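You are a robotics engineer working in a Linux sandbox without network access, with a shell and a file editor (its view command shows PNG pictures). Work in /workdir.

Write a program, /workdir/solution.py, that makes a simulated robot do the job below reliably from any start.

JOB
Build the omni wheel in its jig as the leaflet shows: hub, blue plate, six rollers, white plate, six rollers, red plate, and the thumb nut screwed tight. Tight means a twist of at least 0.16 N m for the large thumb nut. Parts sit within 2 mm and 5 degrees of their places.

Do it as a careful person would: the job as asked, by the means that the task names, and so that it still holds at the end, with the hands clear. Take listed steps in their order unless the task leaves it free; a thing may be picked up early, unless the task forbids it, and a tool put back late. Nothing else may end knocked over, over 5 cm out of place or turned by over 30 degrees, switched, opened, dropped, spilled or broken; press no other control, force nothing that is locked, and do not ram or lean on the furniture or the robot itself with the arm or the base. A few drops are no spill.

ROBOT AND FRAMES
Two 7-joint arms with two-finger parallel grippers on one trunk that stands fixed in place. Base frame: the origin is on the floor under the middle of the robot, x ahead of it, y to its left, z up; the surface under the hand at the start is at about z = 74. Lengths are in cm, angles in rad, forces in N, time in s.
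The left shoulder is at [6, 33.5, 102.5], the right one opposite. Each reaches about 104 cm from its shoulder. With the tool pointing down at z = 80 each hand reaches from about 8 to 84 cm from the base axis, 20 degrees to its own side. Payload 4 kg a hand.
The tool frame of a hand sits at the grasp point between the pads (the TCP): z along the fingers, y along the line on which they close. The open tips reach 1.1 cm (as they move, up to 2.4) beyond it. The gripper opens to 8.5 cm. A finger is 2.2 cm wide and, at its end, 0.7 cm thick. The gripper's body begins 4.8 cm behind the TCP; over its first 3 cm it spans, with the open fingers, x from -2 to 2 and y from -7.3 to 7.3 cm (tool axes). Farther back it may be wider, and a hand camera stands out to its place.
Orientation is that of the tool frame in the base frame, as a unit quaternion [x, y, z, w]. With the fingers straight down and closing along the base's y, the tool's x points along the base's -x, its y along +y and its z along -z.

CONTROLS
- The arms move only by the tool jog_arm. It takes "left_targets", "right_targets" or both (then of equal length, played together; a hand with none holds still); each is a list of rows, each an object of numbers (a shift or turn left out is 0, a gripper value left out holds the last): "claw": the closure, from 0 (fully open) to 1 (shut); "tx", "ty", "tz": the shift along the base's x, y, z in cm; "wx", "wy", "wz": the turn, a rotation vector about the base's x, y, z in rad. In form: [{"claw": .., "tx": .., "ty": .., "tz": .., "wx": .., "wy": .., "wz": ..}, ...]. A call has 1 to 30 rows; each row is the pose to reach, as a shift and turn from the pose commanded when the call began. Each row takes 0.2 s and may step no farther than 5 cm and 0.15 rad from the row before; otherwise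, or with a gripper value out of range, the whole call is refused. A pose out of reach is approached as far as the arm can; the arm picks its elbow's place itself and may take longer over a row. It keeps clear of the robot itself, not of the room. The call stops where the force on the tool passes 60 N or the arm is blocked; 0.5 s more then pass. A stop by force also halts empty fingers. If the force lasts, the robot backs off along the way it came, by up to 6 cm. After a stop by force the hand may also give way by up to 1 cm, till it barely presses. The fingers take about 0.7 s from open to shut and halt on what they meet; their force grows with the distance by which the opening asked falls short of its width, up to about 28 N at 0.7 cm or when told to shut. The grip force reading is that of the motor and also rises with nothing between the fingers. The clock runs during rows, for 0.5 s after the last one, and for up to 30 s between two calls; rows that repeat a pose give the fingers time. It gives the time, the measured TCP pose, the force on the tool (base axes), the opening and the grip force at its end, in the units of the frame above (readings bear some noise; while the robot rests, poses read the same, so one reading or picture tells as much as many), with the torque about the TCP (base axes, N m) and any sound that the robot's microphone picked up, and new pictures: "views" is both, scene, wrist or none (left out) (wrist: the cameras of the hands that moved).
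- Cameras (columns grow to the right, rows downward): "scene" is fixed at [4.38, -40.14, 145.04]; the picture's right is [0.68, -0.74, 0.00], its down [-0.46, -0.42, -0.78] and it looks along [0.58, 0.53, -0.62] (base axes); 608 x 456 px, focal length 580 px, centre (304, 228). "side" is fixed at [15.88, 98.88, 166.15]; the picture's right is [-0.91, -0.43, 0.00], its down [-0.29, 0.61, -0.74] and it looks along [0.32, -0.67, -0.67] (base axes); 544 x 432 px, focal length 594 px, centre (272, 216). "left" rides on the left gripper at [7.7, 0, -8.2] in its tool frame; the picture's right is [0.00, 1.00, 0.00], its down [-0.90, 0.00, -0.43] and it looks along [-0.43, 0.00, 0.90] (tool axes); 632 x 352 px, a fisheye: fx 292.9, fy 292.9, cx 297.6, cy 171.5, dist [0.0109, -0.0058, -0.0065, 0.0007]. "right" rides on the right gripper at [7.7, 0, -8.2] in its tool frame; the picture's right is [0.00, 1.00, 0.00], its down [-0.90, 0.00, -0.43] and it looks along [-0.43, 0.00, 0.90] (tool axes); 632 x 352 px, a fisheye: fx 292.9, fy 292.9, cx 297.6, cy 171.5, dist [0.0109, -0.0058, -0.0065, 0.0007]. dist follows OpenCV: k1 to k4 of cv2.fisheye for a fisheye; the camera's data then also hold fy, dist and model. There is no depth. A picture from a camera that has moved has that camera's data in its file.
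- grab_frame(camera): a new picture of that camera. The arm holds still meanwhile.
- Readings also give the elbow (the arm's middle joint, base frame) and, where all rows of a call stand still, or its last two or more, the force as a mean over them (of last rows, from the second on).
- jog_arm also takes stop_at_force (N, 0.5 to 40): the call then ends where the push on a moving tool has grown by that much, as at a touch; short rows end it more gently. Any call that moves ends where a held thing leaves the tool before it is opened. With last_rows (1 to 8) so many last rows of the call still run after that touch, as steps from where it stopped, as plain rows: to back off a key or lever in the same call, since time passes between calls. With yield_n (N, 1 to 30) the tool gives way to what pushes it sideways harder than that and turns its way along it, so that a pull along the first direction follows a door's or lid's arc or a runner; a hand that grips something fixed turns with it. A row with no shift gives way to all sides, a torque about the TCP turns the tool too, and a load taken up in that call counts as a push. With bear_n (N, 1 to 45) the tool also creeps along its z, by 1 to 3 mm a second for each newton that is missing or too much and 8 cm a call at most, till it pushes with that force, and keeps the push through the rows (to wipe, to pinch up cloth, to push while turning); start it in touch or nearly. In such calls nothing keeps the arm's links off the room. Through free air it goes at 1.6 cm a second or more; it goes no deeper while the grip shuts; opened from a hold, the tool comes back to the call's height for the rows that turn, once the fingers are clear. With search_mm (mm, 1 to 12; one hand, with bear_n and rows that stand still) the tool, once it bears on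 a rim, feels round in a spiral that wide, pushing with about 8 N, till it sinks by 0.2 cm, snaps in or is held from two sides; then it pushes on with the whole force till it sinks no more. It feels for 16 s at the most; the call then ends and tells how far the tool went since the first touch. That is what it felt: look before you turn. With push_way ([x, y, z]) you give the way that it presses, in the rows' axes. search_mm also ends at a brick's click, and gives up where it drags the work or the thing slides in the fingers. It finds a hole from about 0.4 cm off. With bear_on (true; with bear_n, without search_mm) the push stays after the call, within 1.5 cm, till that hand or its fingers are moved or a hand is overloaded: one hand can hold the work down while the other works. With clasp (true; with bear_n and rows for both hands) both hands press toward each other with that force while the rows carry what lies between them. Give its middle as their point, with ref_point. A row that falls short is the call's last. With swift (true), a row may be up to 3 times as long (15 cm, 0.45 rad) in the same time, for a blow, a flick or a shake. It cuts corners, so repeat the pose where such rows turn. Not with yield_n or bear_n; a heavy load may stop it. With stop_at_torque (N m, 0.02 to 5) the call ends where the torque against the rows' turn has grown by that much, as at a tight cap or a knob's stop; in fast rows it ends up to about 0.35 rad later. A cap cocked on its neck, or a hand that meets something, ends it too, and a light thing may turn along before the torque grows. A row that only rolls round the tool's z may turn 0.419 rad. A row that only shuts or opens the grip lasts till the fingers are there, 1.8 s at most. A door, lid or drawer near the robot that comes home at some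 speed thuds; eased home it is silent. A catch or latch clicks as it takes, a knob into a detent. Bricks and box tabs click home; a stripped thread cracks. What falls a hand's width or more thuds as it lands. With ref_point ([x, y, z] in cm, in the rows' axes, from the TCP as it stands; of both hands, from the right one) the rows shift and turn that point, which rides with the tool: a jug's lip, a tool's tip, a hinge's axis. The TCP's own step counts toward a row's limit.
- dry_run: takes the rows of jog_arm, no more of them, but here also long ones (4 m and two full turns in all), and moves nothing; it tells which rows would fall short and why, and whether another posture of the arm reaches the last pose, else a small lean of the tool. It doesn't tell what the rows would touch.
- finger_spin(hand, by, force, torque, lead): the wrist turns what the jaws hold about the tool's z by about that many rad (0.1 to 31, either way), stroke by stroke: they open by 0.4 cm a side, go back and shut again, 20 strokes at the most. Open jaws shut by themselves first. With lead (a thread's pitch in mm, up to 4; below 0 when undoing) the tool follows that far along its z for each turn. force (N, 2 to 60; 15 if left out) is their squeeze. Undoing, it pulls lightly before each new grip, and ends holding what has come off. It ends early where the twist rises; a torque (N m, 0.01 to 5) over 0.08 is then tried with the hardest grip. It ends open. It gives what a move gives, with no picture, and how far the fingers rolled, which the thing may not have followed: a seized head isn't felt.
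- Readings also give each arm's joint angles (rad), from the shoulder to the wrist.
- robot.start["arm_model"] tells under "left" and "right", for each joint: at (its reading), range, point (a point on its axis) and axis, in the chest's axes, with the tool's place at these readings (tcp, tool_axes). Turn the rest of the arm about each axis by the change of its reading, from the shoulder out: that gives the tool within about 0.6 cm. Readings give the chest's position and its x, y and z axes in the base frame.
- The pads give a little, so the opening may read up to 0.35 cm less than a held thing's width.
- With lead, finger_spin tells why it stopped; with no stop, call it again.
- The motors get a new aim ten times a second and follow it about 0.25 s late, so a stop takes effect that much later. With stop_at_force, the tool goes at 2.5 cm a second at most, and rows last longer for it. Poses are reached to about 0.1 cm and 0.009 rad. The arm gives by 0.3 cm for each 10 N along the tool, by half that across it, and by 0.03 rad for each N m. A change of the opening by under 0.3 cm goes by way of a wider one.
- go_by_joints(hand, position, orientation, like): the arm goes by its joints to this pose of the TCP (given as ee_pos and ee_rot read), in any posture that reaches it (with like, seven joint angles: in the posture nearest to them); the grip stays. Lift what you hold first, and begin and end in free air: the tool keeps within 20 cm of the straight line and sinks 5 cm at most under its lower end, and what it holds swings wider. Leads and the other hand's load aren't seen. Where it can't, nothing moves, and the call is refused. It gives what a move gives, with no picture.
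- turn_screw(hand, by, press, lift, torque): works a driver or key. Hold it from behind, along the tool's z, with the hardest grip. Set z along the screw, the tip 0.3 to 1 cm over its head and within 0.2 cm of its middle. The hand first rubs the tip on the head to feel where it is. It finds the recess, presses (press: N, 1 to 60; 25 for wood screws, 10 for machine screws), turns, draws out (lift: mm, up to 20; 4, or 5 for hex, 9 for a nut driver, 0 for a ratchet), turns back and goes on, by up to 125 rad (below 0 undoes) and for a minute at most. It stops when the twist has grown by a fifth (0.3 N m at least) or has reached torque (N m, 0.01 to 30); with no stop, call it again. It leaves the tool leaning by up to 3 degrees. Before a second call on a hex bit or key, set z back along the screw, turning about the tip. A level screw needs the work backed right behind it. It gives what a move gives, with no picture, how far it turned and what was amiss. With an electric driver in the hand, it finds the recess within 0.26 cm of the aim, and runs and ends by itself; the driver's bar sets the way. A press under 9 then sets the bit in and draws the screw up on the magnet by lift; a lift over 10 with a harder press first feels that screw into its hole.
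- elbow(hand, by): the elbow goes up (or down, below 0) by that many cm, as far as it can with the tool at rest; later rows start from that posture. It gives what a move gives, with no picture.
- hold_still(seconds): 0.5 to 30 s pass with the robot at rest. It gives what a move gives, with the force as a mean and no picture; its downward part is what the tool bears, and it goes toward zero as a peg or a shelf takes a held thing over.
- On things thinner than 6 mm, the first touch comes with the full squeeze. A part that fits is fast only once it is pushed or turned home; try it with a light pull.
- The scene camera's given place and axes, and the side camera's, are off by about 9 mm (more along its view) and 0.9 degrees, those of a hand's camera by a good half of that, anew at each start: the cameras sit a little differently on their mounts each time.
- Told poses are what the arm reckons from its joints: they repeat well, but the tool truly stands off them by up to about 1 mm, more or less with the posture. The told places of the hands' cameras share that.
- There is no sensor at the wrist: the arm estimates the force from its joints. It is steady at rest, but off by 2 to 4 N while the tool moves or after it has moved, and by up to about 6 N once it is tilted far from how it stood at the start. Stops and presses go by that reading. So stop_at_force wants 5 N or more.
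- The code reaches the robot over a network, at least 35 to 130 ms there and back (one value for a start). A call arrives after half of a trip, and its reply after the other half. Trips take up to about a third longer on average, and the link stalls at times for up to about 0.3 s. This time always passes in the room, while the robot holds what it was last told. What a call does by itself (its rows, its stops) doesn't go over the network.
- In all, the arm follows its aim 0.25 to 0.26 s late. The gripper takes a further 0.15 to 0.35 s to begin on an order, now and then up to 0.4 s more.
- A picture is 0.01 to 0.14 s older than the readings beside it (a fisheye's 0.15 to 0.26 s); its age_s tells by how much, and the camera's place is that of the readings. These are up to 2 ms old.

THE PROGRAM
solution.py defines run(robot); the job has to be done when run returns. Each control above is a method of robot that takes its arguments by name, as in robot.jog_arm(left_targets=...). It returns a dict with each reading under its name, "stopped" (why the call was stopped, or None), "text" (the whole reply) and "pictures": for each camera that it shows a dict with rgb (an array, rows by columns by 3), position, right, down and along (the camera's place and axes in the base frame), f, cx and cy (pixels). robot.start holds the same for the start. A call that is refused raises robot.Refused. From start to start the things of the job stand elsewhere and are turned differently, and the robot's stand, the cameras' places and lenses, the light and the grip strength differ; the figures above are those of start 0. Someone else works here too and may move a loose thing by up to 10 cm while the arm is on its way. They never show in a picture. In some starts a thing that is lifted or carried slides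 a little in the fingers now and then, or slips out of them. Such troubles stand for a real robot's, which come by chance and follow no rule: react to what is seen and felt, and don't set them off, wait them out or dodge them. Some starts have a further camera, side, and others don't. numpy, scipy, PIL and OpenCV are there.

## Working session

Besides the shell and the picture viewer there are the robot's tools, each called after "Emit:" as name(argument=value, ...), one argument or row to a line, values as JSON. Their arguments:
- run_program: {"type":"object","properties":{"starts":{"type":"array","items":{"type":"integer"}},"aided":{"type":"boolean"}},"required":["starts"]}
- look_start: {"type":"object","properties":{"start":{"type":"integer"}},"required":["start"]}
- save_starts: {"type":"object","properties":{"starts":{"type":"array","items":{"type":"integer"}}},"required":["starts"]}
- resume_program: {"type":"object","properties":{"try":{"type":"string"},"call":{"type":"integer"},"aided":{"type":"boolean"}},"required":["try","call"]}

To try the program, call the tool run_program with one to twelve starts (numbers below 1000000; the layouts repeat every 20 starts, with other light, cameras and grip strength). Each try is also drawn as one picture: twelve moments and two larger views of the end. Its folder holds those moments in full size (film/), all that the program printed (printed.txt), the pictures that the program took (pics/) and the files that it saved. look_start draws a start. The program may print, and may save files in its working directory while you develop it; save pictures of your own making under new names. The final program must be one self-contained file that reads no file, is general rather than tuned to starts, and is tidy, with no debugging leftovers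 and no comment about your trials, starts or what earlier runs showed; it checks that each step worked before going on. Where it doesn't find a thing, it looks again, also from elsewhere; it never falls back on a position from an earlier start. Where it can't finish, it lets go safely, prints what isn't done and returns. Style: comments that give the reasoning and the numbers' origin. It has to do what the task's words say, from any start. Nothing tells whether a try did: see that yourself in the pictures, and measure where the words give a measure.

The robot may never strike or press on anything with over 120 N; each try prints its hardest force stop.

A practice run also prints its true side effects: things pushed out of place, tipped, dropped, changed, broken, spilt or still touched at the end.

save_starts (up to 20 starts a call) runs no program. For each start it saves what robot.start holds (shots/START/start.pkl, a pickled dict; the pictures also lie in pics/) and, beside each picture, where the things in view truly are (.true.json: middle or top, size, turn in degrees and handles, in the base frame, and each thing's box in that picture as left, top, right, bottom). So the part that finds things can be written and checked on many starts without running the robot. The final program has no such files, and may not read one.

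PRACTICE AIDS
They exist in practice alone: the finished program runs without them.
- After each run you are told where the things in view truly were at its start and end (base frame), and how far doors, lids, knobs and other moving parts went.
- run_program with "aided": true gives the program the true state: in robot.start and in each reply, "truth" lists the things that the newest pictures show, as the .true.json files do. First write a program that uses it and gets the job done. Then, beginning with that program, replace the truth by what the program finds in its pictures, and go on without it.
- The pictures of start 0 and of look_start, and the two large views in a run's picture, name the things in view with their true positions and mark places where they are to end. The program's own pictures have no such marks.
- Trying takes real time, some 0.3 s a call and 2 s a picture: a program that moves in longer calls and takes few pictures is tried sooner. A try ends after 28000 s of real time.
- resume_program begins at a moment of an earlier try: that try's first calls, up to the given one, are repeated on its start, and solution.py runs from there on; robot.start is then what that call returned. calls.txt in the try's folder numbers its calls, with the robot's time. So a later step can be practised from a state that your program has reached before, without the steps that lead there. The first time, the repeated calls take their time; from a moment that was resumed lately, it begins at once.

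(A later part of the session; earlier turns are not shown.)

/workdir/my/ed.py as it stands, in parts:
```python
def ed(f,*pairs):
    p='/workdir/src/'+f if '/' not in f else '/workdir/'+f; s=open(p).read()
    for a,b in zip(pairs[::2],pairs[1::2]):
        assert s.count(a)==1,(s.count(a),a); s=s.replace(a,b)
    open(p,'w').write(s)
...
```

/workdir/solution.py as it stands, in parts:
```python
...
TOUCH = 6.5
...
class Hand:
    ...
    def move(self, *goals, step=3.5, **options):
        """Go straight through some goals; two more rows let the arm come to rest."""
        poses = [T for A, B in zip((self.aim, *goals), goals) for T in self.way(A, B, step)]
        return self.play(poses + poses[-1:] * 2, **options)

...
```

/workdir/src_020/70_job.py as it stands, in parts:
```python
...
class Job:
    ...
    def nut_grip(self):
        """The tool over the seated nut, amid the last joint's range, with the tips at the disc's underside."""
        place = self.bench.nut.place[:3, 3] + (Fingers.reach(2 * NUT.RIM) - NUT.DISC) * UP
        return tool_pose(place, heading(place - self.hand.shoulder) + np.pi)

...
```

View /workdir/my/a.png

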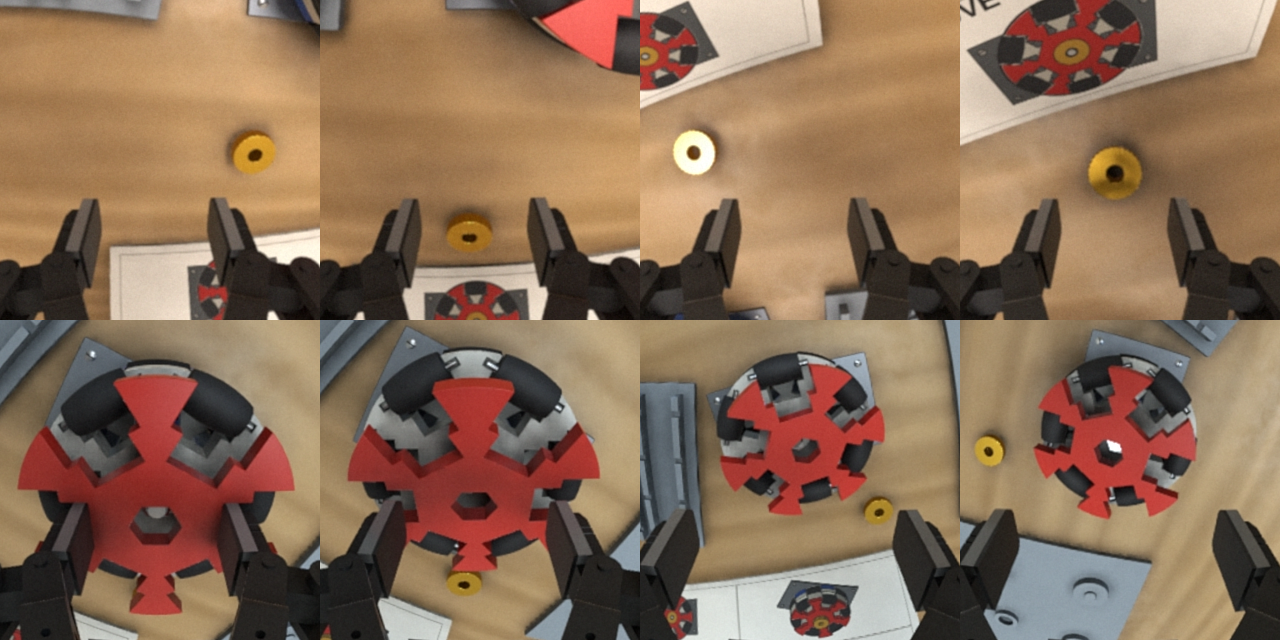

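```bash
cd /workdir && ls src my && wc -l src/*.py && cat src/70_job.py
```

```text
my:
a.png
b.png
base_x.py
build.sh
c.png
c1.py
cal.pkl
cam.py
d1.py
d2.py
d3.py
d90.py
dev.py
drops.pkl
e.py
e1.py
e2.py
e3.py
e4.py
e5.py
e6.py
e7.py
ed.py
ends.py
f1.py
f1_0.pkl
f1_1.pkl
f2.pkl
f2.py
f3.py
fit.py
found.pkl
found2.pkl
g1.py
g2.py
g3.py
g4.py
g5.py
g6.py
h1.py
h2.py
head.py
held.pkl
k1.py
k2.py
k3.py
k4.py
k5.py
known.py
leaf.pkl
lib.py
mock.py
mont.py
n1.py
n2.py
n3.py
n4.py
nt.py
nutcol.pkl
o0
o1
o1.py
p1.py
p2.py
p3.py
p4.py
r1.py
r2.py
r2_0.pkl
r2_1.pkl
r3.py
r4.py
s1.py
s2.py
s3.py
scenes0.png
scenes1.png
seq.py
sm.sh
st.py
stress.py
stress2.py
stress3.py
t1.py
t2.py
t3.py
t4.py
t5.py
t6.py
t7.py
t8.py
t9.py
tq.py
tq2.py
tqp.py
tr.py
w1.py
x0.npy
x1.py
x2.py
x3.py
x4.py

src:
00_head.py
10_geom.py
20_shapes.py
30_vision.py
40_find.py
50_hand.py
55_handling.py
60_bench.py
70_job.py
   28 src/00_head.py
   77 src/10_geom.py
  335 src/20_shapes.py
  180 src/30_vision.py
  237 src/40_find.py
  154 src/50_hand.py
   95 src/55_handling.py
  231 src/60_bench.py
  448 src/70_job.py
 1785 total
# ---------------------------------------------------------------- the job

# From this far behind a grip the camera sees the part 15 cm away, at 0.5 mm a pixel.
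HOVER = 4.0
# The fingers open by this much to let go: enough to clear the part, too little to meet its neighbours.
LET_GO = 0.8
# The twist asked for is 0.16 N m; a third more covers the error of the arm's estimate.
TIGHT = 0.22
# Prices only rank plans. Taking a part twice costs as much as leaning the tool by 0.75 rad.
REGRIP = 15
# What it costs to have less room than so much around the gripper. Under 1.5 mm, it may well bump.
CROWDING = (0, np.inf), (0.15, 25), (0.3, 4), (0.8, 1.5), (1.5, 0.5)
# Places of the right and the left hand from which their pictures overlap on the table.
SURVEY_SPOTS = ((38, -38), (58, -28), (44, -12)), ((38, 38), (62, 36), (62, 8), (38, 5))


class Job:
    def __init__(self, robot):
        self.robot, self.bench = robot, Bench()
        self.hands = [Hand(robot, "right"), Hand(robot, "left")]
        self.hand = self.hands[0]
        # Each survey has the cameras turned another way, and so sees what the last one missed.
        self.survey_rolls = cycle((0.4, 1.5, 5.2, 2.8))
        self.tight = self.straight = False

    # ---- planning

    def cheapest(self, hand, poses, openings, but=(), limit=np.inf):
        """The price and the best of some tool poses: in reach, upright, with room
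        around the gripper and little turning. What the tool is lined up with is kept."""
        def effort(T):
            lean = tilt_of(T @ DOWN)
            turning = abs(hand.roll(T) - hand.roll(hand.aim))
            return 2 * (lean > 0.04) + 10 * lean * (1 + lean) + 0.3 * turning + 3 * (not hand.lined_up(T))

        envelope = np.vstack([Fingers(width).envelope() for width in openings])
        best = np.inf, None
        for price, T in sorted(((effort(T), T) for T in poses if hand.reaches(T)), key=itemgetter(0)):
            if price >= min(best[0], limit):
                break
            points = apply(T, envelope)
            if points[:, 2].min() > TABLE + 0.1:
                crowding = next((extra for margin, extra in CROWDING if self.bench.covers(points, margin, but)), 0)
                best = min(best, (price + crowding, T), key=itemgetter(0))
        return best

    def plan_seat(self, hand, part, hold):
        """The price and the tool pose for putting a part that is held so in the wheel."""
        how = HANDLING[part.shape]
        goals = [seat @ twin @ inv(hold) for seat in self.bench.seats(part) for twin in how.twins]
        goals = [T for T in goals if tilt_of(T @ DOWN) < how.seat_lean and not end_on(part, hold)]
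        if part.shape is NUT:
            # Amid the last joint's range there is room for the first turn on the thread.
            goals = [T for T in goals if abs(hand.roll(T) - np.pi) < 0.35]
        wheel = [self.bench.jig, *(plate for plate in self.bench.plates if plate.seated)]
        return self.cheapest(hand, goals, [how.width + 0.3], [part, *wheel])

    def plan_rest(self, hand, part, hold):
        """The price and the tool pose for setting a part down on the table, on its side only as a last resort."""
        spot, plans = self.bench.free_spot(part), []
        for rank, tilt in enumerate(HANDLING[part.shape].rests):
            rests = [pose(turn=angle * hold[1, :3]) for angle in {tilt, -tilt}]
            goals = [spot @ turn @ rise(-lowest(part.shape, rest)) @ rest @ inv(hold)
                     for rest in rests for turn in turns(12)]
            price, goal = self.cheapest(hand, goals, widths(part, hold), [part])
            plans.append((price + REGRIP * (rank + 3 * (tilt > 1)), goal))
        return min(plans, key=itemgetter(0))

    def plan_grip(self, part, for_seat):
        """The hand, its pose and the hold for a grip with which the part can also be put down:
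        in its seat or, at the price of a second grip, on the table."""
        best = (np.inf,)
        for (extra, hold, grips), hand in product(ways_to_hold(part), self.hands):
            extra += 0.1 * norm(part.middle - hand.shoulder) + 0.5 * (hand is not self.hand)
            limit = best[0] - extra - 3   # putting it down costs at least 3
            price, grip = self.cheapest(hand, grips if limit > 0 else [], widths(part, hold), [part], limit)
            price += extra
            if for_seat and price < best[0]:
                best = min(best, (price + self.plan_seat(hand, part, hold)[0], hand, grip, hold), key=itemgetter(0))
            price += REGRIP
            if price < best[0]:
                best = min(best, (price + self.plan_rest(hand, part, hold)[0], hand, grip, hold), key=itemgetter(0))
        if best[0] == np.inf:
            # Rollers are all alike, so one that is hemmed in can wait till the others are gone.
            self.bench.rollers.sort(key=lambda roller: roller is part)
            part.lost = part is self.bench.unseated()[0]
            raise Trouble("no hand can get at it")
        return best[1:]

    # ---- moving and looking about

    def use(self, hand):
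        """One hand works at a time; the other waits at its side of the table."""
        if hand is not self.hand:
            self.travel(self.hand.home)
            self.hand = hand

    def travel(self, goal, width=None):
        """Go over what is in the way, no higher than needed, so that a part that slips doesn't fall far."""
        hand = self.hand
        points = np.vstack([Fingers(hand.width).envelope(), Fingers(width or hand.width).envelope()])
        if hand.load:
            points = np.vstack([points, apply(hand.hold, body(hand.load.shape))])
        pace = 2.0 if hand.load else 4.0   # for each row, which makes 10 or 20 cm a second
        stops = [hand.aim, *hand.way(hand.aim, goal, pace)]
        sweeps = [np.vstack([apply(T, points) for T in (A, *hand.way(A, B, 1.5))]) for A, B in pairwise(stops)]
        shifts = [self.bench.shift_to_clear(sweep, [hand.load]) for sweep in sweeps]
        stops = [pose(max(pair, key=norm)) @ T for T, pair in zip(stops, pairwise([shifts[0], *shifts, shifts[-1]]))]
        up, down = rise(shifts[0][2]) @ hand.aim, rise(shifts[-1][2]) @ goal
        across = [T for A, B in pairwise([up, *stops, down]) if norm(A - B) > 0.01 for T in hand.way(A, B, 1.1 * pace)]
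        stopped = hand.play(hand.way(hand.aim, up, 1.5) + across + hand.way(down, goal, 1.2) + [goal] * 2, width)
        if stopped or norm(hand.tool - goal) > 1:
            hand.failed.append(goal)
            raise Trouble(stopped or "the arm fell short")

    def survey(self):
        """Pictures of the whole table. The fingers show at several openings, which calibrates the cameras."""
        views, turn = [], next(self.survey_rolls)
        for hand, spots in zip(self.hands, SURVEY_SPOTS):
            self.use(hand)
            own = []
            for (x, y), width in zip(spots, (FULL_OPENING, 6.0, 3.0, FULL_OPENING)):
                place = np.array([x, y, TABLE + 28])
                self.travel(tool_pose(place, heading(place - hand.shoulder) + hand.sign * turn), width)
                own.append(hand.look())
            if hand.mount_share < 0.8:
                hand.mount, hand.mount_share = max((hand.mount, hand.mount_share), calibrate(own), key=itemgetter(1))
            for view in own:
                view.mount = hand.mount
            views += own
        self.bench.take_stock(views)
        return views

    def look_around(self, point):
        """Pictures of a spot from three sides, with the tips 17 cm over the table."""
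        self.use(min(self.hands, key=lambda hand: norm(point - hand.shoulder) + 15 * (hand is not self.hand)))
        hand, views = self.hand, []
        out = unit((point - hand.shoulder) * (1, 1, 0))
        place = np.r_[point[:2], TABLE + 18] - out * max(0, norm((point - hand.shoulder)[:2]) - 66)
        for turn in sorted((0.3, 2.4, 4.5), reverse=bool(hand.roll(hand.aim) > 2.4)):
            poses = [tool_pose(place - back * out, heading(out) + hand.sign * turn) for back in (0, 4, 8, 12)]
            goal = next((T for T in poses if self.cheapest(hand, [T], [FULL_OPENING])[0] < np.inf), None)
            if goal is not None:
                self.travel(goal, FULL_OPENING)
                views.append(hand.look())
        return views

    def search(self, part):
        """Look for a lost part around its last place and, unless that leaves no doubt, on the whole table."""
        bench, best = self.bench, NOTHING
        if part.place is not None and not part.racked:
            views = self.look_around(part.middle)
            if views:
                best = bench.spot_fallen(part, views, part.middle[[0, 0, 1, 1]] + (-16, 16, -16, 16))
        for _ in range(2):
            if best[1] < SURE:
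                views = self.survey()
                if not part.lost:
                    return
                best = max(best, bench.spot_fallen(part, views, bench.area()), key=itemgetter(1))
        if not bench.update(part, *best):
            raise Trouble("it was not found")
        part.racked = False

    # ---- taking a part

    def sight(self, part, for_seat):
        """Bring a hand over a part and find it afresh, for it may have been moved. Gives the grip and the hold."""
        hand, grip, hold = self.plan_grip(part, for_seat)
        for _ in range(4):
            self.use(hand)
            opening, views = widths(part, hold)[1], []
            if not part.racked:
                # A second picture, from the side, tells the height.
                sides = [grip @ pose((x, y, -HOVER - 3)) for x in (0, 4) for y in (7, -7)]
                side = self.cheapest(hand, sides, [opening])[1]
                if side is not None:
                    self.travel(side, opening)
                    views.append(hand.look())
            self.travel(grip @ rise(-HOVER), opening)
            if not self.bench.refine(part, [hand.look(), *views]):
                break
            hand, grip, hold = self.plan_grip(part, for_seat)
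            if hand is self.hand and hand.lined_up(grip) and widths(part, hold)[1] == opening:
                return grip, hold
        raise part.miss("it is not where it was", trust=0.5)

    def pinch_notches(self, grip):
        """Feed the fingers into a plate's notches, which leave them half a millimetre a side; where
        they catch on the corners, try beside. Wide open fingers are shorter, so the tool dips for it."""
        hand, opening, inside = self.hand, self.hand.width, 2 * Plate.STEP - 0.5
        dip = Fingers.reach(2 * Plate.NOTCH) - Fingers.reach(inside)
        for x in either_way(0.07, 0.14):
            if hand.move(grip @ level(x, 0, dip), step=0.3, stop_at_force=TOUCH):
                break
            hand.settle(hand.aim)
            hand.play([hand.aim] * 3, inside)
            if hand.width < inside + 0.2 and not hand.move(hand.aim @ rise(-dip)) and hand.pinch(2 * Plate.NOTCH):
                return True
            hand.open(opening)
        return False

    def grasp(self, part, grip, width):
        """Go down to a grip and shut; if that doesn't get the part, open and come back."""
        hand = self.hand
        hover, opening = hand.aim, hand.width
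        if hand.move(grip @ rise(-2.5), grip, step=0.45, stop_at_force=TOUCH):
            hand.failed.append(grip)
        elif self.pinch_notches(grip) if part in self.bench.plates else hand.pinch(width):
            return
        hand.open(opening)
        hand.move(hover, step=1.5)
        raise part.miss("the grip missed", trust=0.8)

    def pick(self, part, for_seat):
        grip, hold = self.sight(part, for_seat)
        self.grasp(part, grip, widths(part, hold)[0])
        hand = self.hand
        # The pads centre the part between them; the other ways it stays where it was.
        hand.hold = pose((inv(hand.tool) @ grip)[:3, 3] * (1, 0, 1)) @ hold
        hand.load, part.racked = part, False
        blue = self.bench.plates[0]
        out = part.middle - blue.place[:3, 3]
        if blue.seated and out[2] < -BLUE.thick and norm(out) < Plate.RIM + part.shape.size:
            # What has fallen under the wheel is drawn out sideways, or it would lift the wheel.
            hand.move(level(*3.5 * unit(out[:2]), 0.2) @ hand.aim, step=0.45, stop_at_force=TOUCH)

    # ---- putting it down

    def release(self, opening):
        self.hand.open(opening)
        self.hand.move(self.hand.aim @ rise(-HOVER), step=1.0)

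    def set_down(self):
        """Lower the held part till it touches, and let go."""
        hand, part = self.hand, self.hand.load
        hand.move(rise(TABLE - 0.6 - lowest(part.shape, part.place)) @ hand.aim, step=0.15, stop_at_force=TOUCH)
        self.release(widths(part, hand.hold)[1])

    def set_aside(self):
        goal = self.plan_rest(self.hand, self.hand.load, self.hand.hold)[1]
        if goal is not None:
            self.travel(rise(1.2) @ goal)
        self.set_down()

    def look_at_load(self):
        """One picture tells how the part sits in the fingers, where it may have slid, and
        where its base is; errors of the camera's pose cancel between the two."""
        hand, part = self.hand, self.hand.load
        view = hand.look()
        guesses = [view.tool @ level(x, 0, 0) @ hand.hold for x in either_way(0.25, 0.5, 0.75)]
        place, share = self.bench.measure(part, [view], guesses, HELD[part.shape], [NARROW])
        if share < SURE:
            slid = self.bench.measure(part, [view], slides(part.shape, hand.hold, view), HELD[part.shape])
            if slid[1] > share + 0.2:   # the best of so many poses fits a little better by chance
                place, share = slid
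        if share > MET:
            hand.hold, part.place = inv(view.tool) @ place, place
        self.bench.refine_base(part, [view])
        return share > MET

    def insert(self, goal):
        """Lower the held part into its seat, aiming finely 2 mm over the rim. Tells whether it got past that."""
        hand, shape = self.hand, self.hand.load.shape
        lead = HANDLING[shape].lead
        entry = rise(lead + 0.2) @ goal
        if hand.move(entry, step=0.4, stop_at_force=TOUCH):
            return False
        hand.settle(entry)
        if shape is NUT:
            self.start_thread(goal)
            return True
        return self.lay_roller(goal, lead) if shape is ROLLER else self.join_hexagons(goal, lead)

    def lay_roller(self, goal, lead):
        """The tips stop on the plate, with the barrel in its pocket and the pins just over their slots."""
        hand = self.hand
        short = self.bench.top_plate().place[2, 3] - apply(goal, Fingers(hand.width).envelope())[:, 2].min()
        hand.move(rise(short) @ goal, step=0.1, stop_at_force=TOUCH)
        return (hand.tool - goal)[2, 3] < max(short + 0.18, lead - 0.15)

    def join_hexagons(self, goal, lead):
        """Creep over the rim, then slide home. Heights are known to 3 mm."""
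        hand = self.hand
        for _ in range(3):
            if (hand.tool - goal)[2, 3] > lead - 0.3:
                hand.move(rise(lead - 0.45) @ goal, step=0.08, stop_at_force=TOUCH)
            if (hand.tool - goal)[2, 3] < lead - 0.3:
                hand.move(rise(-0.1) @ goal, step=0.25, stop_at_force=TOUCH + 1.5)   # the flats rub
            if (hand.tool - goal)[2, 3] < 0.3:
                break
            # The hexagons have 0.3 mm of play, less than the arm's error: feel for the way in.
            hand.play([hand.aim] * 3, bear_n=10, search_mm=2.5, push_way=[0, 0, -1])
            goal = level(*(hand.tool - goal)[:2, 3], 0) @ goal
        return (hand.tool - goal)[2, 3] < lead - 0.3

    def start_thread(self, goal):
        """Bear lightly on the stud and give the nut a third of a turn about its own axis,
        wherever it sits in the fingers, so that it stays on when they let go."""
        hand = self.hand
        hand.move(rise(-0.3) @ goal, step=0.08, stop_at_force=TOUCH)
        nut = hand.aim @ hand.hold
        hand.play([nut @ level(0, 0, -0.12 * k, -2.2 * k) @ inv(hand.hold) for k in np.linspace(0.05, 1, 20)])

    def check(self, part):
        """See that a part lies in its seat."""
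        bench, views = self.bench, [self.hand.look()]
        bench.refine_base(part, views)
        guesses = [bench.nearest_seat(part), levelled(part.place)]
        if part.shape is ROLLER:
            # With one end on its pocket's rim a roller leans by 15 degrees, yet looks much like a seated one.
            guesses += [guesses[0] @ rise(0.45) @ pitch(lean) for lean in (0.26, -0.26)]
        seen = bench.update(part, *bench.measure(part, views, guesses, SEATED[part.shape], [NARROW]))
        part.seated = seen and bench.in_seat(part)
        if not part.seated:
            part.lost = True
            raise Trouble("it does not show in its seat")

    def seat(self):
        """Put the held part in the wheel, or aside if this grip doesn't allow that. Later tries go a little
        to either side along the tool's x, which one picture can mistake for a change of height."""
        hand, part = self.hand, self.hand.load
        goal = self.plan_seat(hand, part, hand.hold)[1]
        # Against the white plate a held roller measures 0.4 mm short of its place along that x.
        bias = 0.04 * (part.shape is ROLLER and self.bench.top_plate().shape is WHITE)
        for tries, x in enumerate(-bias - np.array([0, *either_way(0.08, 0.16)])):
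            if goal is None:
                break
            self.travel(rise(HANDLING[part.shape].lead + 1.3) @ goal)
            sure = self.look_at_load() or tries > 0
            goal = self.plan_seat(hand, part, hand.hold)[1]
            if sure and goal is not None and hand.lined_up(goal) and self.insert(goal @ level(x, 0, 0)):
                self.release(hand.width + LET_GO)
                self.check(part)
                return
        self.set_aside()

    # ---- the nut

    def nut_grip(self):
        """The tool over the seated nut, amid the last joint's range, with the tips at the disc's underside."""
        place = self.bench.nut.place[:3, 3] + (Fingers.reach(2 * NUT.RIM) - NUT.DISC) * UP
        return tool_pose(place, heading(place - self.hand.shoulder) + np.pi)

    def tighten(self):
        """Screw the nut on till it shows down on the plate and has twice stood the twist there."""
        hand, bench, nut, how = self.hand, self.bench, self.bench.nut, HANDLING[NUT]
        plate, proofs = bench.top_plate(), 0
        self.travel(self.nut_grip() @ rise(-HOVER), how.width + LET_GO)
        for _ in range(8):
            hand.move(self.nut_grip(), step=0.45, stop_at_force=TOUCH)
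            # The thread measures 1.5 mm a turn, so the stud takes about five; look after every two.
            reply = hand.read(self.robot.finger_spin(hand=hand.side, by=12, lead=1.5, torque=TIGHT))
            hand.unwind()
            if not bench.refine(nut, [hand.look()]) or not bench.in_seat(nut):
                nut.seated, nut.lost = False, True
                raise Trouble("the nut does not show on the stud")
            down = (nut.place - plate.place)[2, 3] < NUT.HIGH + 0.25
            proofs += down and "rose to the torque" in (reply["stopped"] or "")
            if proofs == 2:
                self.tight = True
                return
        raise Trouble("the nut does not get tight")

    def straighten(self):
        """Tightening drags the wheel through the hexagons' play, up to 5 degrees, which is 4 mm
        at the rollers. Turn it back by the nut; that takes far less twist than would undo it."""
        hand, bench, how = self.hand, self.bench, HANDLING[NUT]
        self.travel(self.nut_grip() @ rise(-HOVER), how.width + LET_GO)
        for allowed in (0.012, 0.02, 0.035):   # 0.6, 1 and 1.8 mm at the rollers
            views = [hand.look()]
            if not (bench.refine(bench.top_plate(), views) and bench.refine(bench.nut, views)):
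                raise Trouble("the wheel does not show")
            twist = bench.twist()
            if abs(twist) < allowed:
                self.straight = True
                return
            self.grasp(bench.nut, self.nut_grip(), how.width)
            hand.play([hand.aim @ spin(k * twist) for k in np.linspace(0.1, 1, 10)], stop_at_torque=TIGHT)
            self.release(how.width + LET_GO)
        self.tight = False
        raise Trouble("the nut may have turned without the wheel")

    # ---- the whole

    def step(self):
        """Do the next thing that is due, whatever state the last step left."""
        bench, nut, load = self.bench, self.bench.nut, self.hand.load
        due = next(iter(bench.unseated()), None)
        if self.tight:
            self.straighten()
        elif due is None:
            self.tighten()
        elif load is due:
            self.seat()
        elif load:
            self.set_aside()
        elif due.lost:
            self.search(due)
            due.seated = bench.in_seat(due)   # it may have fallen right in
        elif nut.lost and nut.place is not None:
            self.search(nut)
        elif not nut.lost and apart(nut.place, bench.jig.place) < 9.5:
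            # The wheel, 6.3 cm in radius, and the fingers around it would cover the nut.
            self.pick(nut, for_seat=nut is due)
        else:
            self.pick(due, for_seat=True)

    def attempt(self, task, action, *arguments):
        """A mishap, a refused call or a computation that breaks down only costs this try."""
        try:
            action(*arguments)
        except (Trouble, self.robot.Refused, ValueError, cv2.error) as trouble:
            print(f"{task}: {trouble}")

    def build(self):
        for hand in self.hands:
            self.attempt("unfolding", hand.unfold)
        for _ in range(4):
            if any(thing.lost for thing in self.bench.things):
                self.attempt("looking", self.survey)
        if self.bench.jig.lost:
            print("The jig was not found.")
            return
        tries = Counter()
        # A part takes two steps, up to six where it has to be gripped anew; the rest are for mishaps.
        while self.undone() and tries[self.undone()[0]] < 16:
            tries[self.undone()[0]] += 1
            self.attempt(self.undone()[0], self.step)

    def withdraw(self):
        for put_down in (self.set_aside, self.set_down):
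            if self.hand.load:
                self.attempt("letting go", put_down)
        self.attempt("withdrawing", self.travel, self.hand.home)

    def undone(self):
        return ([part.name for part in self.bench.unseated()]
                + ["tightening"] * (not self.tight) + ["straightening"] * (not self.straight))


def run(robot):
    job = Job(robot)
    try:
        job.build()
    finally:
        job.withdraw()
        print("Not done: " + ", ".join(job.undone()) if job.undone() else "The wheel is built and its nut is tight.")
```

```bash
cd /workdir && cat src/60_bench.py && cat my/build.sh
```

```text
# -------------------------------------------------------------- the bench

# A true fit meets 60 to 100 % of the edge samples. One on clutter meets under half,
# though the best of a wide search may reach 60 %.
MET, SURE = 0.5, 0.65
NOTHING = None, 0


class Thing:
    """place is where a thing was last known, also while it is lost; slot is a roller's pose in the rack."""

    def __init__(self, name, shape, slot=None):
        self.name, self.shape, self.slot, self.place = name, shape, slot, None
        self.lost, self.racked, self.seated = True, slot is not None, False
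        self.misses = []

    @property
    def middle(self):
        return middle_of(self.shape, self.place)

    def weigh(self, place, share, views):
        """By edges alone, clutter can pass for a part. So its colour has to show too (over 70 % of a
        true one does), and a fit's margin shrinks for each time that the part was missed there."""
        colour, points = COLOURS.get(self.shape), apply(place, body(self.shape))
        if colour:
            share *= ramp(max(colour(sample(view.rgb, view.project(points[None]))).mean() for view in views), 0.2, 0.6)
        if isinstance(self.shape, Plate) and unit((inv(place) @ views[0].camera)[:3, 3])[2] < 0.25:
            return 0   # seen edge-on, its outline would match any straight line
        trust = np.prod([trust for middle, trust in self.misses if norm(points.mean(axis=0) - middle) < 2.5])
        return min(share, MET + (share - MET) * trust)

    def miss(self, why, trust):
        """Note that the part could not be had at its place, and how much trust in that place is left."""
        self.misses.append((self.middle, trust))
        self.lost = True
        return Trouble(why)


class Bench:
    """What is known of the things on the table."""

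    def __init__(self):
        self.leaflet, self.jig = Thing("leaflet", LEAFLET), Thing("jig", JIG)
        self.tray, self.rack = Thing("tray", TRAY), Thing("rack", RACK)
        self.hub, self.nut = Thing("hub", HUB), Thing("thumb nut", NUT)
        self.plates = [Thing("blue plate", BLUE), Thing("white plate", WHITE), Thing("red plate", RED)]
        self.rollers = [Thing(f"roller {k + 1}", ROLLER, slot) for k, slot in enumerate(RACK.slots)]
        self.things = [self.leaflet, self.jig, self.tray, self.rack, *self.unseated()]

    def unseated(self):
        """The parts that are not in the wheel yet, in the leaflet's order."""
        blue, white, red = self.plates
        parts = [self.hub, blue, *self.rollers[:6], white, *self.rollers[6:], red, self.nut]
        return [part for part in parts if not part.seated]

    def area(self):
        """Where things are looked for: x from, x to, y from, y to. At first that is all that the hands
        can reach; around the jig it ends short of the table's edges and of the next job's things."""
        if self.jig.lost:
            return np.array([18, 100, -55, 60])
        return self.jig.place[[0, 0, 1, 1], 3] + (-33, 38, -45, 57)

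    def known(self, but):
        return [thing for thing in self.things if not thing.lost and thing not in but]

    def taken(self, points, margin=0.0, but=()):
        """Which points lie within a margin of a known thing, or under the table's top?"""
        taken = points[:, 2] < TABLE
        for thing in self.known(but):
            near = norm(points - thing.place[:3, 3], axis=1) < thing.shape.size + margin
            if near.any():
                taken[near] |= thing.shape.holds(apply(inv(thing.place), points[near]), margin)
        return taken

    def covers(self, points, margin, but=()):
        return self.taken(points, margin, but).any()

    def shift_to_clear(self, points, but):
        """The least shift that gets some points 1.2 cm clear of everything: upward and, if that is not
        enough, backward. Beside the leaflet, which is too tall to be passed over, less room has to do."""
        def clear(shift):
            shifted = points + shift
            return not self.covers(shifted, 1.2, [*but, self.leaflet]) and not self.covers(shifted, 0.3, but)

        lifts = np.maximum(np.arange(1.2, 14, 0.3) + TABLE - points[:, 2].min(), 0)
        shifts = np.vstack([lattice(0, 0, lifts), lattice(-np.arange(12), 0, lifts[-1])])
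        return shifts[bisect_left(shifts[:-1], True, key=clear)]

    def measure(self, thing, views, guesses, spread, searches=(NARROW, WIDE)):
        """The best fit from several guesses, and its share of edges met."""
        others = [(other.shape, other.place) for other in self.known([thing, self.tray])
                  if apart(other.place, guesses[0]) < other.shape.size + thing.shape.size + 4]
        best = guesses[0], 0
        for guess, reaches in product(guesses, searches):
            best = max(best, locate(thing.shape, guess, views, spread, others, reaches), key=itemgetter(1))
            if best[1] > 0.85:
                break
        return best

    def update(self, thing, place, share, needed=MET):
        """Take over a good fit. A tilt under 3 degrees is the fit's own error, as is a part sunk in the table."""
        if share <= needed:
            return False
        if thing.shape is ROLLER:
            place = place @ roll(-np.arctan2(place[2, 1], place[2, 2]))   # its y is kept level
        if tilt_of(place) < 0.05:
            place = levelled(place)
        if thing.shape in HANDLING:
            place = rise(max(0, TABLE - 0.05 - lowest(thing.shape, place))) @ place
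        thing.place, thing.lost = place, False
        return True

    def refine(self, thing, views):
        """Find a part again within a centimetre of where it is expected."""
        yaws = either_way(SIXTH / 3) if thing is self.hub else (0,)
        guesses = [level(x, y, 0) @ thing.place @ spin(yaw)
                   for x, y in ((0, 0), (0.5, 0), (-0.5, 0), (0, 0.5), (0, -0.5)) for yaw in yaws]
        if thing.racked:
            # The rails fix a roller's height and tilt. In the hand's shade it hardly stands out from the rack.
            return self.update(thing, *self.measure(thing, views, guesses, (0.5, 0.5, 0.02, 0.001, 0.005, 0.05)), 0.44)
        return self.update(thing, *self.measure(thing, views, guesses, FREE[thing.shape]))

    def refine_base(self, part, views):
        """The base can only have turned a little; the rest is the camera's error."""
        base = self.base_of(part)
        self.update(base, *self.measure(base, views, [base.place], (0.2, 0.2, 0.03, 0.002, 0.002, 0.05)))

    def free(self, thing, place):
        """Is there room on the table for a thing? The hub doesn't count, since plates and nut go around it."""
        middle, area = middle_of(thing.shape, place), self.area()
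        on_table = between(middle[:2], area[::2], area[1::2], 0).all()
        return on_table and not self.covers(middle[None], 0, [thing, self.hub])

    def hints(self, thing, views, area, lifts, count):
        """Places in an area, at some heights over the usual one, whose colours suggest a thing: each
        is a score, the poses that it may rest in and their spread. Each pattern's best come first."""
        hints = []
        for pattern in PATTERNS[thing.shape]:
            peaks = [peak for lift in lifts for peak in scan(pattern, views, area, lift)]
            peaks.sort(key=itemgetter(0), reverse=True)
            peaks = ((score, T) for score, T in peaks if self.free(thing, T @ pattern.rests[0]))
            hints += [(rank, score, [T @ rest for rest in pattern.rests], pattern.spread)
                      for rank, (score, T) in enumerate(islice(peaks, count))]
        return [hint[1:] for hint in sorted(hints, key=itemgetter(0))]

    def sham_roller(self, place, views):
        """A roller's outline also fits a known roller on the same line of sight, and the gap
        between two. That lacks the contrast of a roller, which is at least 1.45."""
        sight = unit((place - views[0].camera)[:3, 3])
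        doubled = any(norm(np.cross((roller.place - place)[:3, 3], sight)) < 0.3
                      for roller in self.rollers if not roller.lost)
        return doubled or np.mean([contrast(place, view) for view in views]) < 1.35

    def match(self, thing, views, guesses, spread):
        views = best_views(views, middle_of(thing.shape, guesses[0]))
        place, share = self.measure(thing, views, guesses, spread)
        if not self.free(thing, place) or (thing.shape is ROLLER and self.sham_roller(place, views)):
            return NOTHING
        return place, thing.weigh(place, share, views)

    def spot(self, thing, views):
        """The likeliest pose on the table of a thing that rests as usual, and its share of edges met."""
        matches = [(score, self.match(thing, views, guesses, spread))
                   for score, guesses, spread in self.hints(thing, views, self.area(), [0], 5)]
        return max(matches, key=lambda match: match[0] + match[1][1], default=(0, NOTHING))[1]

    def spot_fallen(self, part, views, area):
        """The same for a part that may lie on other things, up to the hub's top, and turned in any way."""
        lifts = (-2, 0, 2, 4) if part in self.plates else (0, 1.5, 3, 4.5)
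        last = [] if part.place is None else [[part.place]]
        best, tried = NOTHING, []
        for guesses in last + [hint[1] for hint in self.hints(part, views, area, lifts, 60)]:
            middle = middle_of(part.shape, guesses[0])
            if best[1] < 0.8 and all(norm(middle - other) > 2 for other in tried):
                tried.append(middle)
                tumbled = tumble(part.shape, guesses[0], best_views(views, middle), self.taken)
                best = max(best, self.match(part, views, [*guesses, *tumbled[:8]], FREE[part.shape]), key=itemgetter(1))
        return best

    def take_stock(self, views):
        """Find all that is not in the wheel. Rollers that lie in the rack go where it goes."""
        for thing in (self.leaflet, self.jig, self.rack, *self.plates, self.tray, self.nut, self.hub):
            if thing.lost or not (thing.seated or thing is self.jig):
                self.update(thing, *self.spot(thing, views), MET if thing.place is None else SURE)
        for roller, slot in zip(self.rollers, [] if self.rack.lost else RACK.slots):
            place = level(*self.rack.place[:2, 3], TABLE + RACK.HIGH, yaw_of(self.rack.place)) @ slot
            if roller.racked and (roller.place is None or apart(roller.place, place) > 0.5):
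                roller.place, roller.lost = place, False

    def top_plate(self):
        return next((plate for plate in self.plates[::-1] if plate.seated), None)

    def twist(self):
        """How far the wheel stands turned against the jig, within the hexagons' play."""
        plate = self.top_plate()
        return wrap(yaw_of(plate.place) + plate.shape.hole - yaw_of(self.jig.place), SIXTH) if plate else 0.0

    def base_of(self, part):
        """The thing that tells where a part belongs."""
        return self.top_plate() if part.shape in (ROLLER, NUT) else self.jig

    def seats(self, part):
        """The free places for a part in the wheel; the nut's is on top of the stud."""
        base = levelled(self.base_of(part).place) @ rise(HANDLING[part.shape].height)
        if part.shape is ROLLER:
            pockets = [base @ spin(k * SIXTH) @ level(Plate.AXLE, 0, 0, np.pi / 2) for k in range(6)]
            taken = [roller.place for roller in self.rollers if roller.seated and roller is not part]
            return [T for T in pockets if all(norm((T - other)[:3, 3]) > 2 for other in taken)]
        return [base @ spin(self.twist() - part.shape.hole) if part in self.plates else base]

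    def nearest_seat(self, part):
        seats = (seat @ twin for seat in self.seats(part) for twin in HANDLING[part.shape].twins)
        return levelled(min(seats, key=lambda seat: norm(seat - part.place)))

    def in_seat(self, part):
        """The bounds are what the pictures tell apart; a part caught on a rim lies at least 0.5 cm high."""
        off = inv(self.nearest_seat(part)) @ part.place
        askew = tilt_of(off) if part is self.nut else norm(turn_of(off))
        return norm(off[:2, 3]) < 0.3 and off[2, 3] < 0.35 and askew < 0.1

    def free_spot(self, part):
        """A bare spot of the table before the jig, where both hands can grip a part anew."""
        spots = lattice(np.arange(-24, 1, 3), np.arange(-30, 31, 3), 0)
        spots = spots[np.argsort(norm(spots - (-15, 0, 0), axis=1))] + (*self.jig.place[:2, 3], TABLE + 1)
        for margin in (8, 5, 2):
            for spot in spots:
                if not self.covers(spot[None], norm(body(part.shape)[:, :2], axis=1).max() + margin, [part]):
                    return level(*spot[:2], TABLE)
        raise Trouble("there is no free spot on the table")


#!/bin/bash
# build.sh [extra files]: concatenates src/*.py and the extras into solution.py
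cd /workdir; cat src/*.py "$@" > solution.py; python -m py_compile solution.py && wc -l solution.py
```

```bash
cd /workdir && cat src/00_head.py src/50_hand.py && cat my/ed.py && ls runs | tail -20
```

```text
"""Build the omni wheel in its jig: hub, blue plate, six rollers, white plate,
six rollers, red plate, and the thumb nut screwed tight.

Only the hands' cameras are used. They are calibrated on the fingers that they
show. A thing is first suggested by its colours, then measured by laying a model
of its edges on the pictures. The parts have less play than the arm has error, so
each is measured three times: just before the grip, in the fingers over its seat
in one picture with the wheel, and in its seat after the release.

Job.step does whatever is due from what is known then. So a part that was moved,
slipped out or sits askew is simply looked for, taken and put in again.

Lengths are in cm, angles in rad, forces in N; a pose is a 4 x 4 matrix.
"""
from bisect import bisect_left
from collections import Counter
from dataclasses import dataclass
from functools import cache, cached_property
from itertools import cycle, islice, pairwise, product
from operator import itemgetter

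import cv2
import numpy as np
from numpy.linalg import inv, norm
from scipy.spatial.transform import Rotation

TABLE = 74.0   # the height of its top, as the job states it

# ------------------------------------------------------------------ hands

DOWN = np.diag([-1.0, 1, -1, 1])
FULL_OPENING = 8.53   # as the gripper reads it
# The force reading errs by up to 4 N in motion; this much is a sure touch that harms nothing.
TOUCH = 6.5


class Trouble(Exception):
    """A step did not go as planned; it may be tried again."""


def tool_pose(place, yaw, lean=(0, 0, 0)):
    """The tool pointing down, turned by yaw and then leant by a rotation vector."""
    return pose(place, lean) @ spin(yaw) @ DOWN


def yaw_and_lean(T):
    lean = swing(-UP, T[:3, 2])
    return yaw_of(pose(turn=-lean) @ T @ DOWN), lean


class Hand:
    """One arm with its gripper and camera. tool is its measured pose and aim the commanded
    one; load is the part in the fingers and hold that part's pose in the tool's frame."""
    # The lengths of the arm's model; the reach leaves the elbow a little bent.
    UPPER_ARM, FOREARM, WRIST, REACH = 42.1, 31.4, 30.95, 72.5

    def __init__(self, robot, side):
        self.robot, self.side = robot, side
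        self.sign = 1 if side == "left" else -1
        self.shoulder = np.add(robot.start["chest position"], robot.start["arm_model"][side]["point"][1])
        # Home is 28 cm over the table and far enough out to leave the middle to the other arm.
        self.home = tool_pose((38, 38 * self.sign, 102), 0.5 * self.sign)
        self.mount, self.mount_share = TOLD_MOUNT, 0.0
        self.load = self.hold = None
        self.failed = []
        self.read(robot.start)

    def read(self, reply, aim=None):
        """Take in a reply. The commanded pose isn't told: it is followed from the
        rows, and taken from the measured one wherever a call ended otherwise."""
        turn = Rotation.from_quat(reply[self.side + "_ee_rot"]).as_rotvec()
        self.tool = pose(reply[self.side + "_ee_pos"], turn)
        self.width = reply[self.side + "_grip_width"]
        self.last_joint = reply[self.side + "_joint angles"][6]
        followed = aim is not None and not reply["stopped"] and norm((aim - self.tool)[:3, 3]) < 0.15
        self.aim = aim if followed else self.tool
        if self.load:
            self.load.place = self.tool @ self.hold
            if self.width < widths(self.load, self.hold)[0] - 0.6:   # the pads give by 0.35 at most
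                self.load.lost, self.load = True, None
                raise Trouble("it slipped out of the fingers")
        return reply

    def arm(self, T):
        """From the shoulder to the wrist."""
        return apply(T, (0, 0, -self.WRIST)) - self.shoulder

    def wrist_joints(self, T):
        """The last three joints with the elbow straight up. The last one, the roll, is
        counted from 0 to 2 pi: its range ends where the camera faces the shoulder."""
        arm = self.arm(T)
        far = norm(arm)
        cosine = (far ** 2 + self.FOREARM ** 2 - self.UPPER_ARM ** 2) / (2 * far * self.FOREARM)
        forearm = spin(heading(arm)) @ pitch(np.arccos(np.clip(cosine, -1, 1)) - np.arcsin(arm[2] / far))
        R = forearm[:3, :3].T @ T[:3, :3]
        return (np.arctan2(R[1, 2], -R[2, 2]), np.arccos(R[0, 2]),
                self.sign * np.arctan2(-R[0, 1], -R[0, 0]) % (2 * np.pi))

    def roll(self, T):
        return self.wrist_joints(T)[2]

    def reaches(self, T):
        """Is the wrist in reach, ahead of the trunk, not straight and well within the model's ranges?
        It and the tool also keep 18 cm from the other hand's home, and off poses that have failed."""
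        arm = self.arm(T)
        beyond = max(-self.sign * y for y in (T[1, 3], self.shoulder[1] + arm[1]))
        if (not 28 < norm(arm) < self.REACH or arm[0] < 16 or beyond > 20
                or any(norm(T - failed) < 0.4 for failed in self.failed)):
            return False
        swivel, bend, rolled = self.wrist_joints(T)
        return abs(swivel) < 1.6 and 0.4 < bend < 1.95 and 0.15 < rolled < 2 * np.pi - 0.5

    def lined_up(self, T):
        """Is the tool turned like T, and over it or behind it?"""
        off = inv(self.aim) @ T
        return np.trace(off) > 3.96 and min(apart(self.aim, T), norm(off[:2, 3])) < 1.2 and off[2, 3] < 8

    def way(self, A, B, step):
        """Poses from A to B that keep under a row's 0.15 rad and within the last joint's range."""
        (yaw, lean), (last_yaw, last_lean) = yaw_and_lean(A), yaw_and_lean(B)
        turn = self.sign * (self.roll(B) - self.roll(A)) + heading(self.arm(B)) - heading(self.arm(A))
        turn += wrap(last_yaw - yaw - turn)
        shift, tip = (B - A)[:3, 3], last_lean - lean
        count = int(max(norm(shift) / step, np.hypot(turn, norm(tip)) / 0.12)) + 1
        return [tool_pose(A[:3, 3] + k * shift, yaw + k * turn, lean + k * tip)
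                for k in np.arange(1, count + 1) / count]

    def play(self, poses, width=None, **options):
        """Go through poses, one a row; tells why that stopped, if it did."""
        claw = {} if width is None else {"claw": float(np.clip(1 - width / FULL_OPENING, 0, 1))}
        for start in range(0, len(poses), 24):
            batch = poses[start:start + 24]
            steps = [np.r_[(T - self.aim)[:3, 3], turn_of(T @ inv(self.aim))].tolist() for T in batch]
            rows = [dict(zip(("tx", "ty", "tz", "wx", "wy", "wz"), step), **claw) for step in steps]
            reply = self.read(self.robot.jog_arm(**{self.side + "_targets": rows}, **options), batch[-1])
            if reply["stopped"]:
                return reply["stopped"]
        return None

    def move(self, *goals, step=3.5, **options):
        """Go straight through some goals; two more rows let the arm come to rest."""
        poses = [T for A, B in zip((self.aim, *goals), goals) for T in self.way(A, B, step)]
        return self.play(poses + poses[-1:] * 2, **options)

    def settle(self, goal):
        """The arm stops up to a millimetre beside its aim. Nudge the aim till the miss
        across the tool is a third of that, content with a little less at each try."""
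        for allowed in np.linspace(0.025, 0.06, 10):
            miss = (goal - self.tool)[:3, 3]
            if norm(miss * (1, 1, 0.3)) < allowed:
                break
            self.play([pose(0.6 * miss) @ self.aim])
        self.aim = goal

    def pinch(self, width):
        """Do the fingers shut on something so wide? Their tips advance meanwhile, so that is guarded like
        a move. A call also ends where the first pad to touch pushes the part; only a second stop counts."""
        stopped = all(self.play([self.aim] * 3, 0, stop_at_force=3 * TOUCH) for _ in range(2))
        return not stopped and abs(self.width - width) < 0.35

    def open(self, width):
        """A call ends where something leaves the fingers, so it may take two."""
        self.load = None
        if self.play([self.aim] * 3, width):
            self.play([self.aim] * 3, width)

    def unwind(self):
        """Roll to the middle of the last joint's range."""
        angles = np.linspace(0, -self.sign * self.last_joint, int(abs(self.last_joint) / 0.14) + 2)
        self.play([self.aim @ spin(angle) for angle in (*angles[1:], angles[-1], angles[-1])])

    def look(self):
        picture = self.robot.grab_frame(camera=self.side)["pictures"][self.side]
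        return View(picture, self.tool, self.mount, self.width)

    def unfold(self):
        """Go home in the posture that reaches() is about: elbow up and out, wrist bent down."""
        like = [-0.15 * self.sign, 0.1, 0.0, 1.9, 0.0, 1.15, 2.7]
        self.read(self.robot.go_by_joints(hand=self.side, position=self.home[:3, 3].tolist(), like=like,
                                          orientation=Rotation.from_matrix(self.home[:3, :3]).as_quat().tolist()))


def ed(f,*pairs):
    p='/workdir/src/'+f if '/' not in f else '/workdir/'+f; s=open(p).read()
    for a,b in zip(pairs[::2],pairs[1::2]):
        assert s.count(a)==1,(s.count(a),a); s=s.replace(a,b)
    open(p,'w').write(s)
def between(f,a,b,new):
    p='/workdir/src/'+f if '/' not in f else '/workdir/'+f; s=open(p).read(); i=s.index(a); j=s.index(b,i+1) if b else len(s)
    open(p,'w').write(s[:i]+new+s[j:])
020_start117
020_start118
020_start119
021_start105
021_start107
021_start109
021_start113
021_start114
021_start117
022_start105
023_start105
023_start113
026_start105
026_start107
026_start109
026_start113
026_start114
026_start117
026_start118
026_start16
```

```bash
cd /workdir/my && cp -r ../src ../src_026 && python - <<'E'
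from ed import *
ed('70_job.py',
'''# The twist asked for is 0.16 N m; a third more covers the error of the arm's estimate.
TIGHT = 0.22
''',
'''# The twist asked for is 0.16 N m; a third more covers the error of the arm's estimate.
# A weak grip may slip on the nut before that; then a tenth more has to do.
TIGHT, JUST_TIGHT = 0.22, 0.18
''',
'''        for _ in range(8):
            hand.move(self.nut_grip(), step=0.45, stop_at_force=TOUCH)''',
'''        for torque in [TIGHT] * 7 + [JUST_TIGHT] * 3:
            hand.move(self.nut_grip(), step=0.45, stop_at_force=TOUCH)''',
'lead=1.5, torque=TIGHT))','lead=1.5, torque=torque))')
E
cd /workdir && my/build.sh && awk 'length>120' solution.py; grep -n "open(\|pickle\|truth" solution.py; cd my && timeout 500 python mock.py 2>&1 | tail -5; cd .. && my/build.sh
```

```text
1786 solution.py
990:    def open(self, width):
1538:            hand.open(opening)
1549:        hand.open(opening)
1569:        self.hand.open(opening)
15 509s calls187 pics68 cpu14
16 528s calls196 pics70 cpu16 roller 1:l0 roller 2:l0 thumb nut:l11 aside11/t0
17 511s calls187 pics68 cpu14
18 532s calls196 pics70 cpu16 thumb nut:l20 aside23/t0
19 507s calls187 pics67 cpu15 hub:r0 blue plate:r0
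1786 solution.py
```

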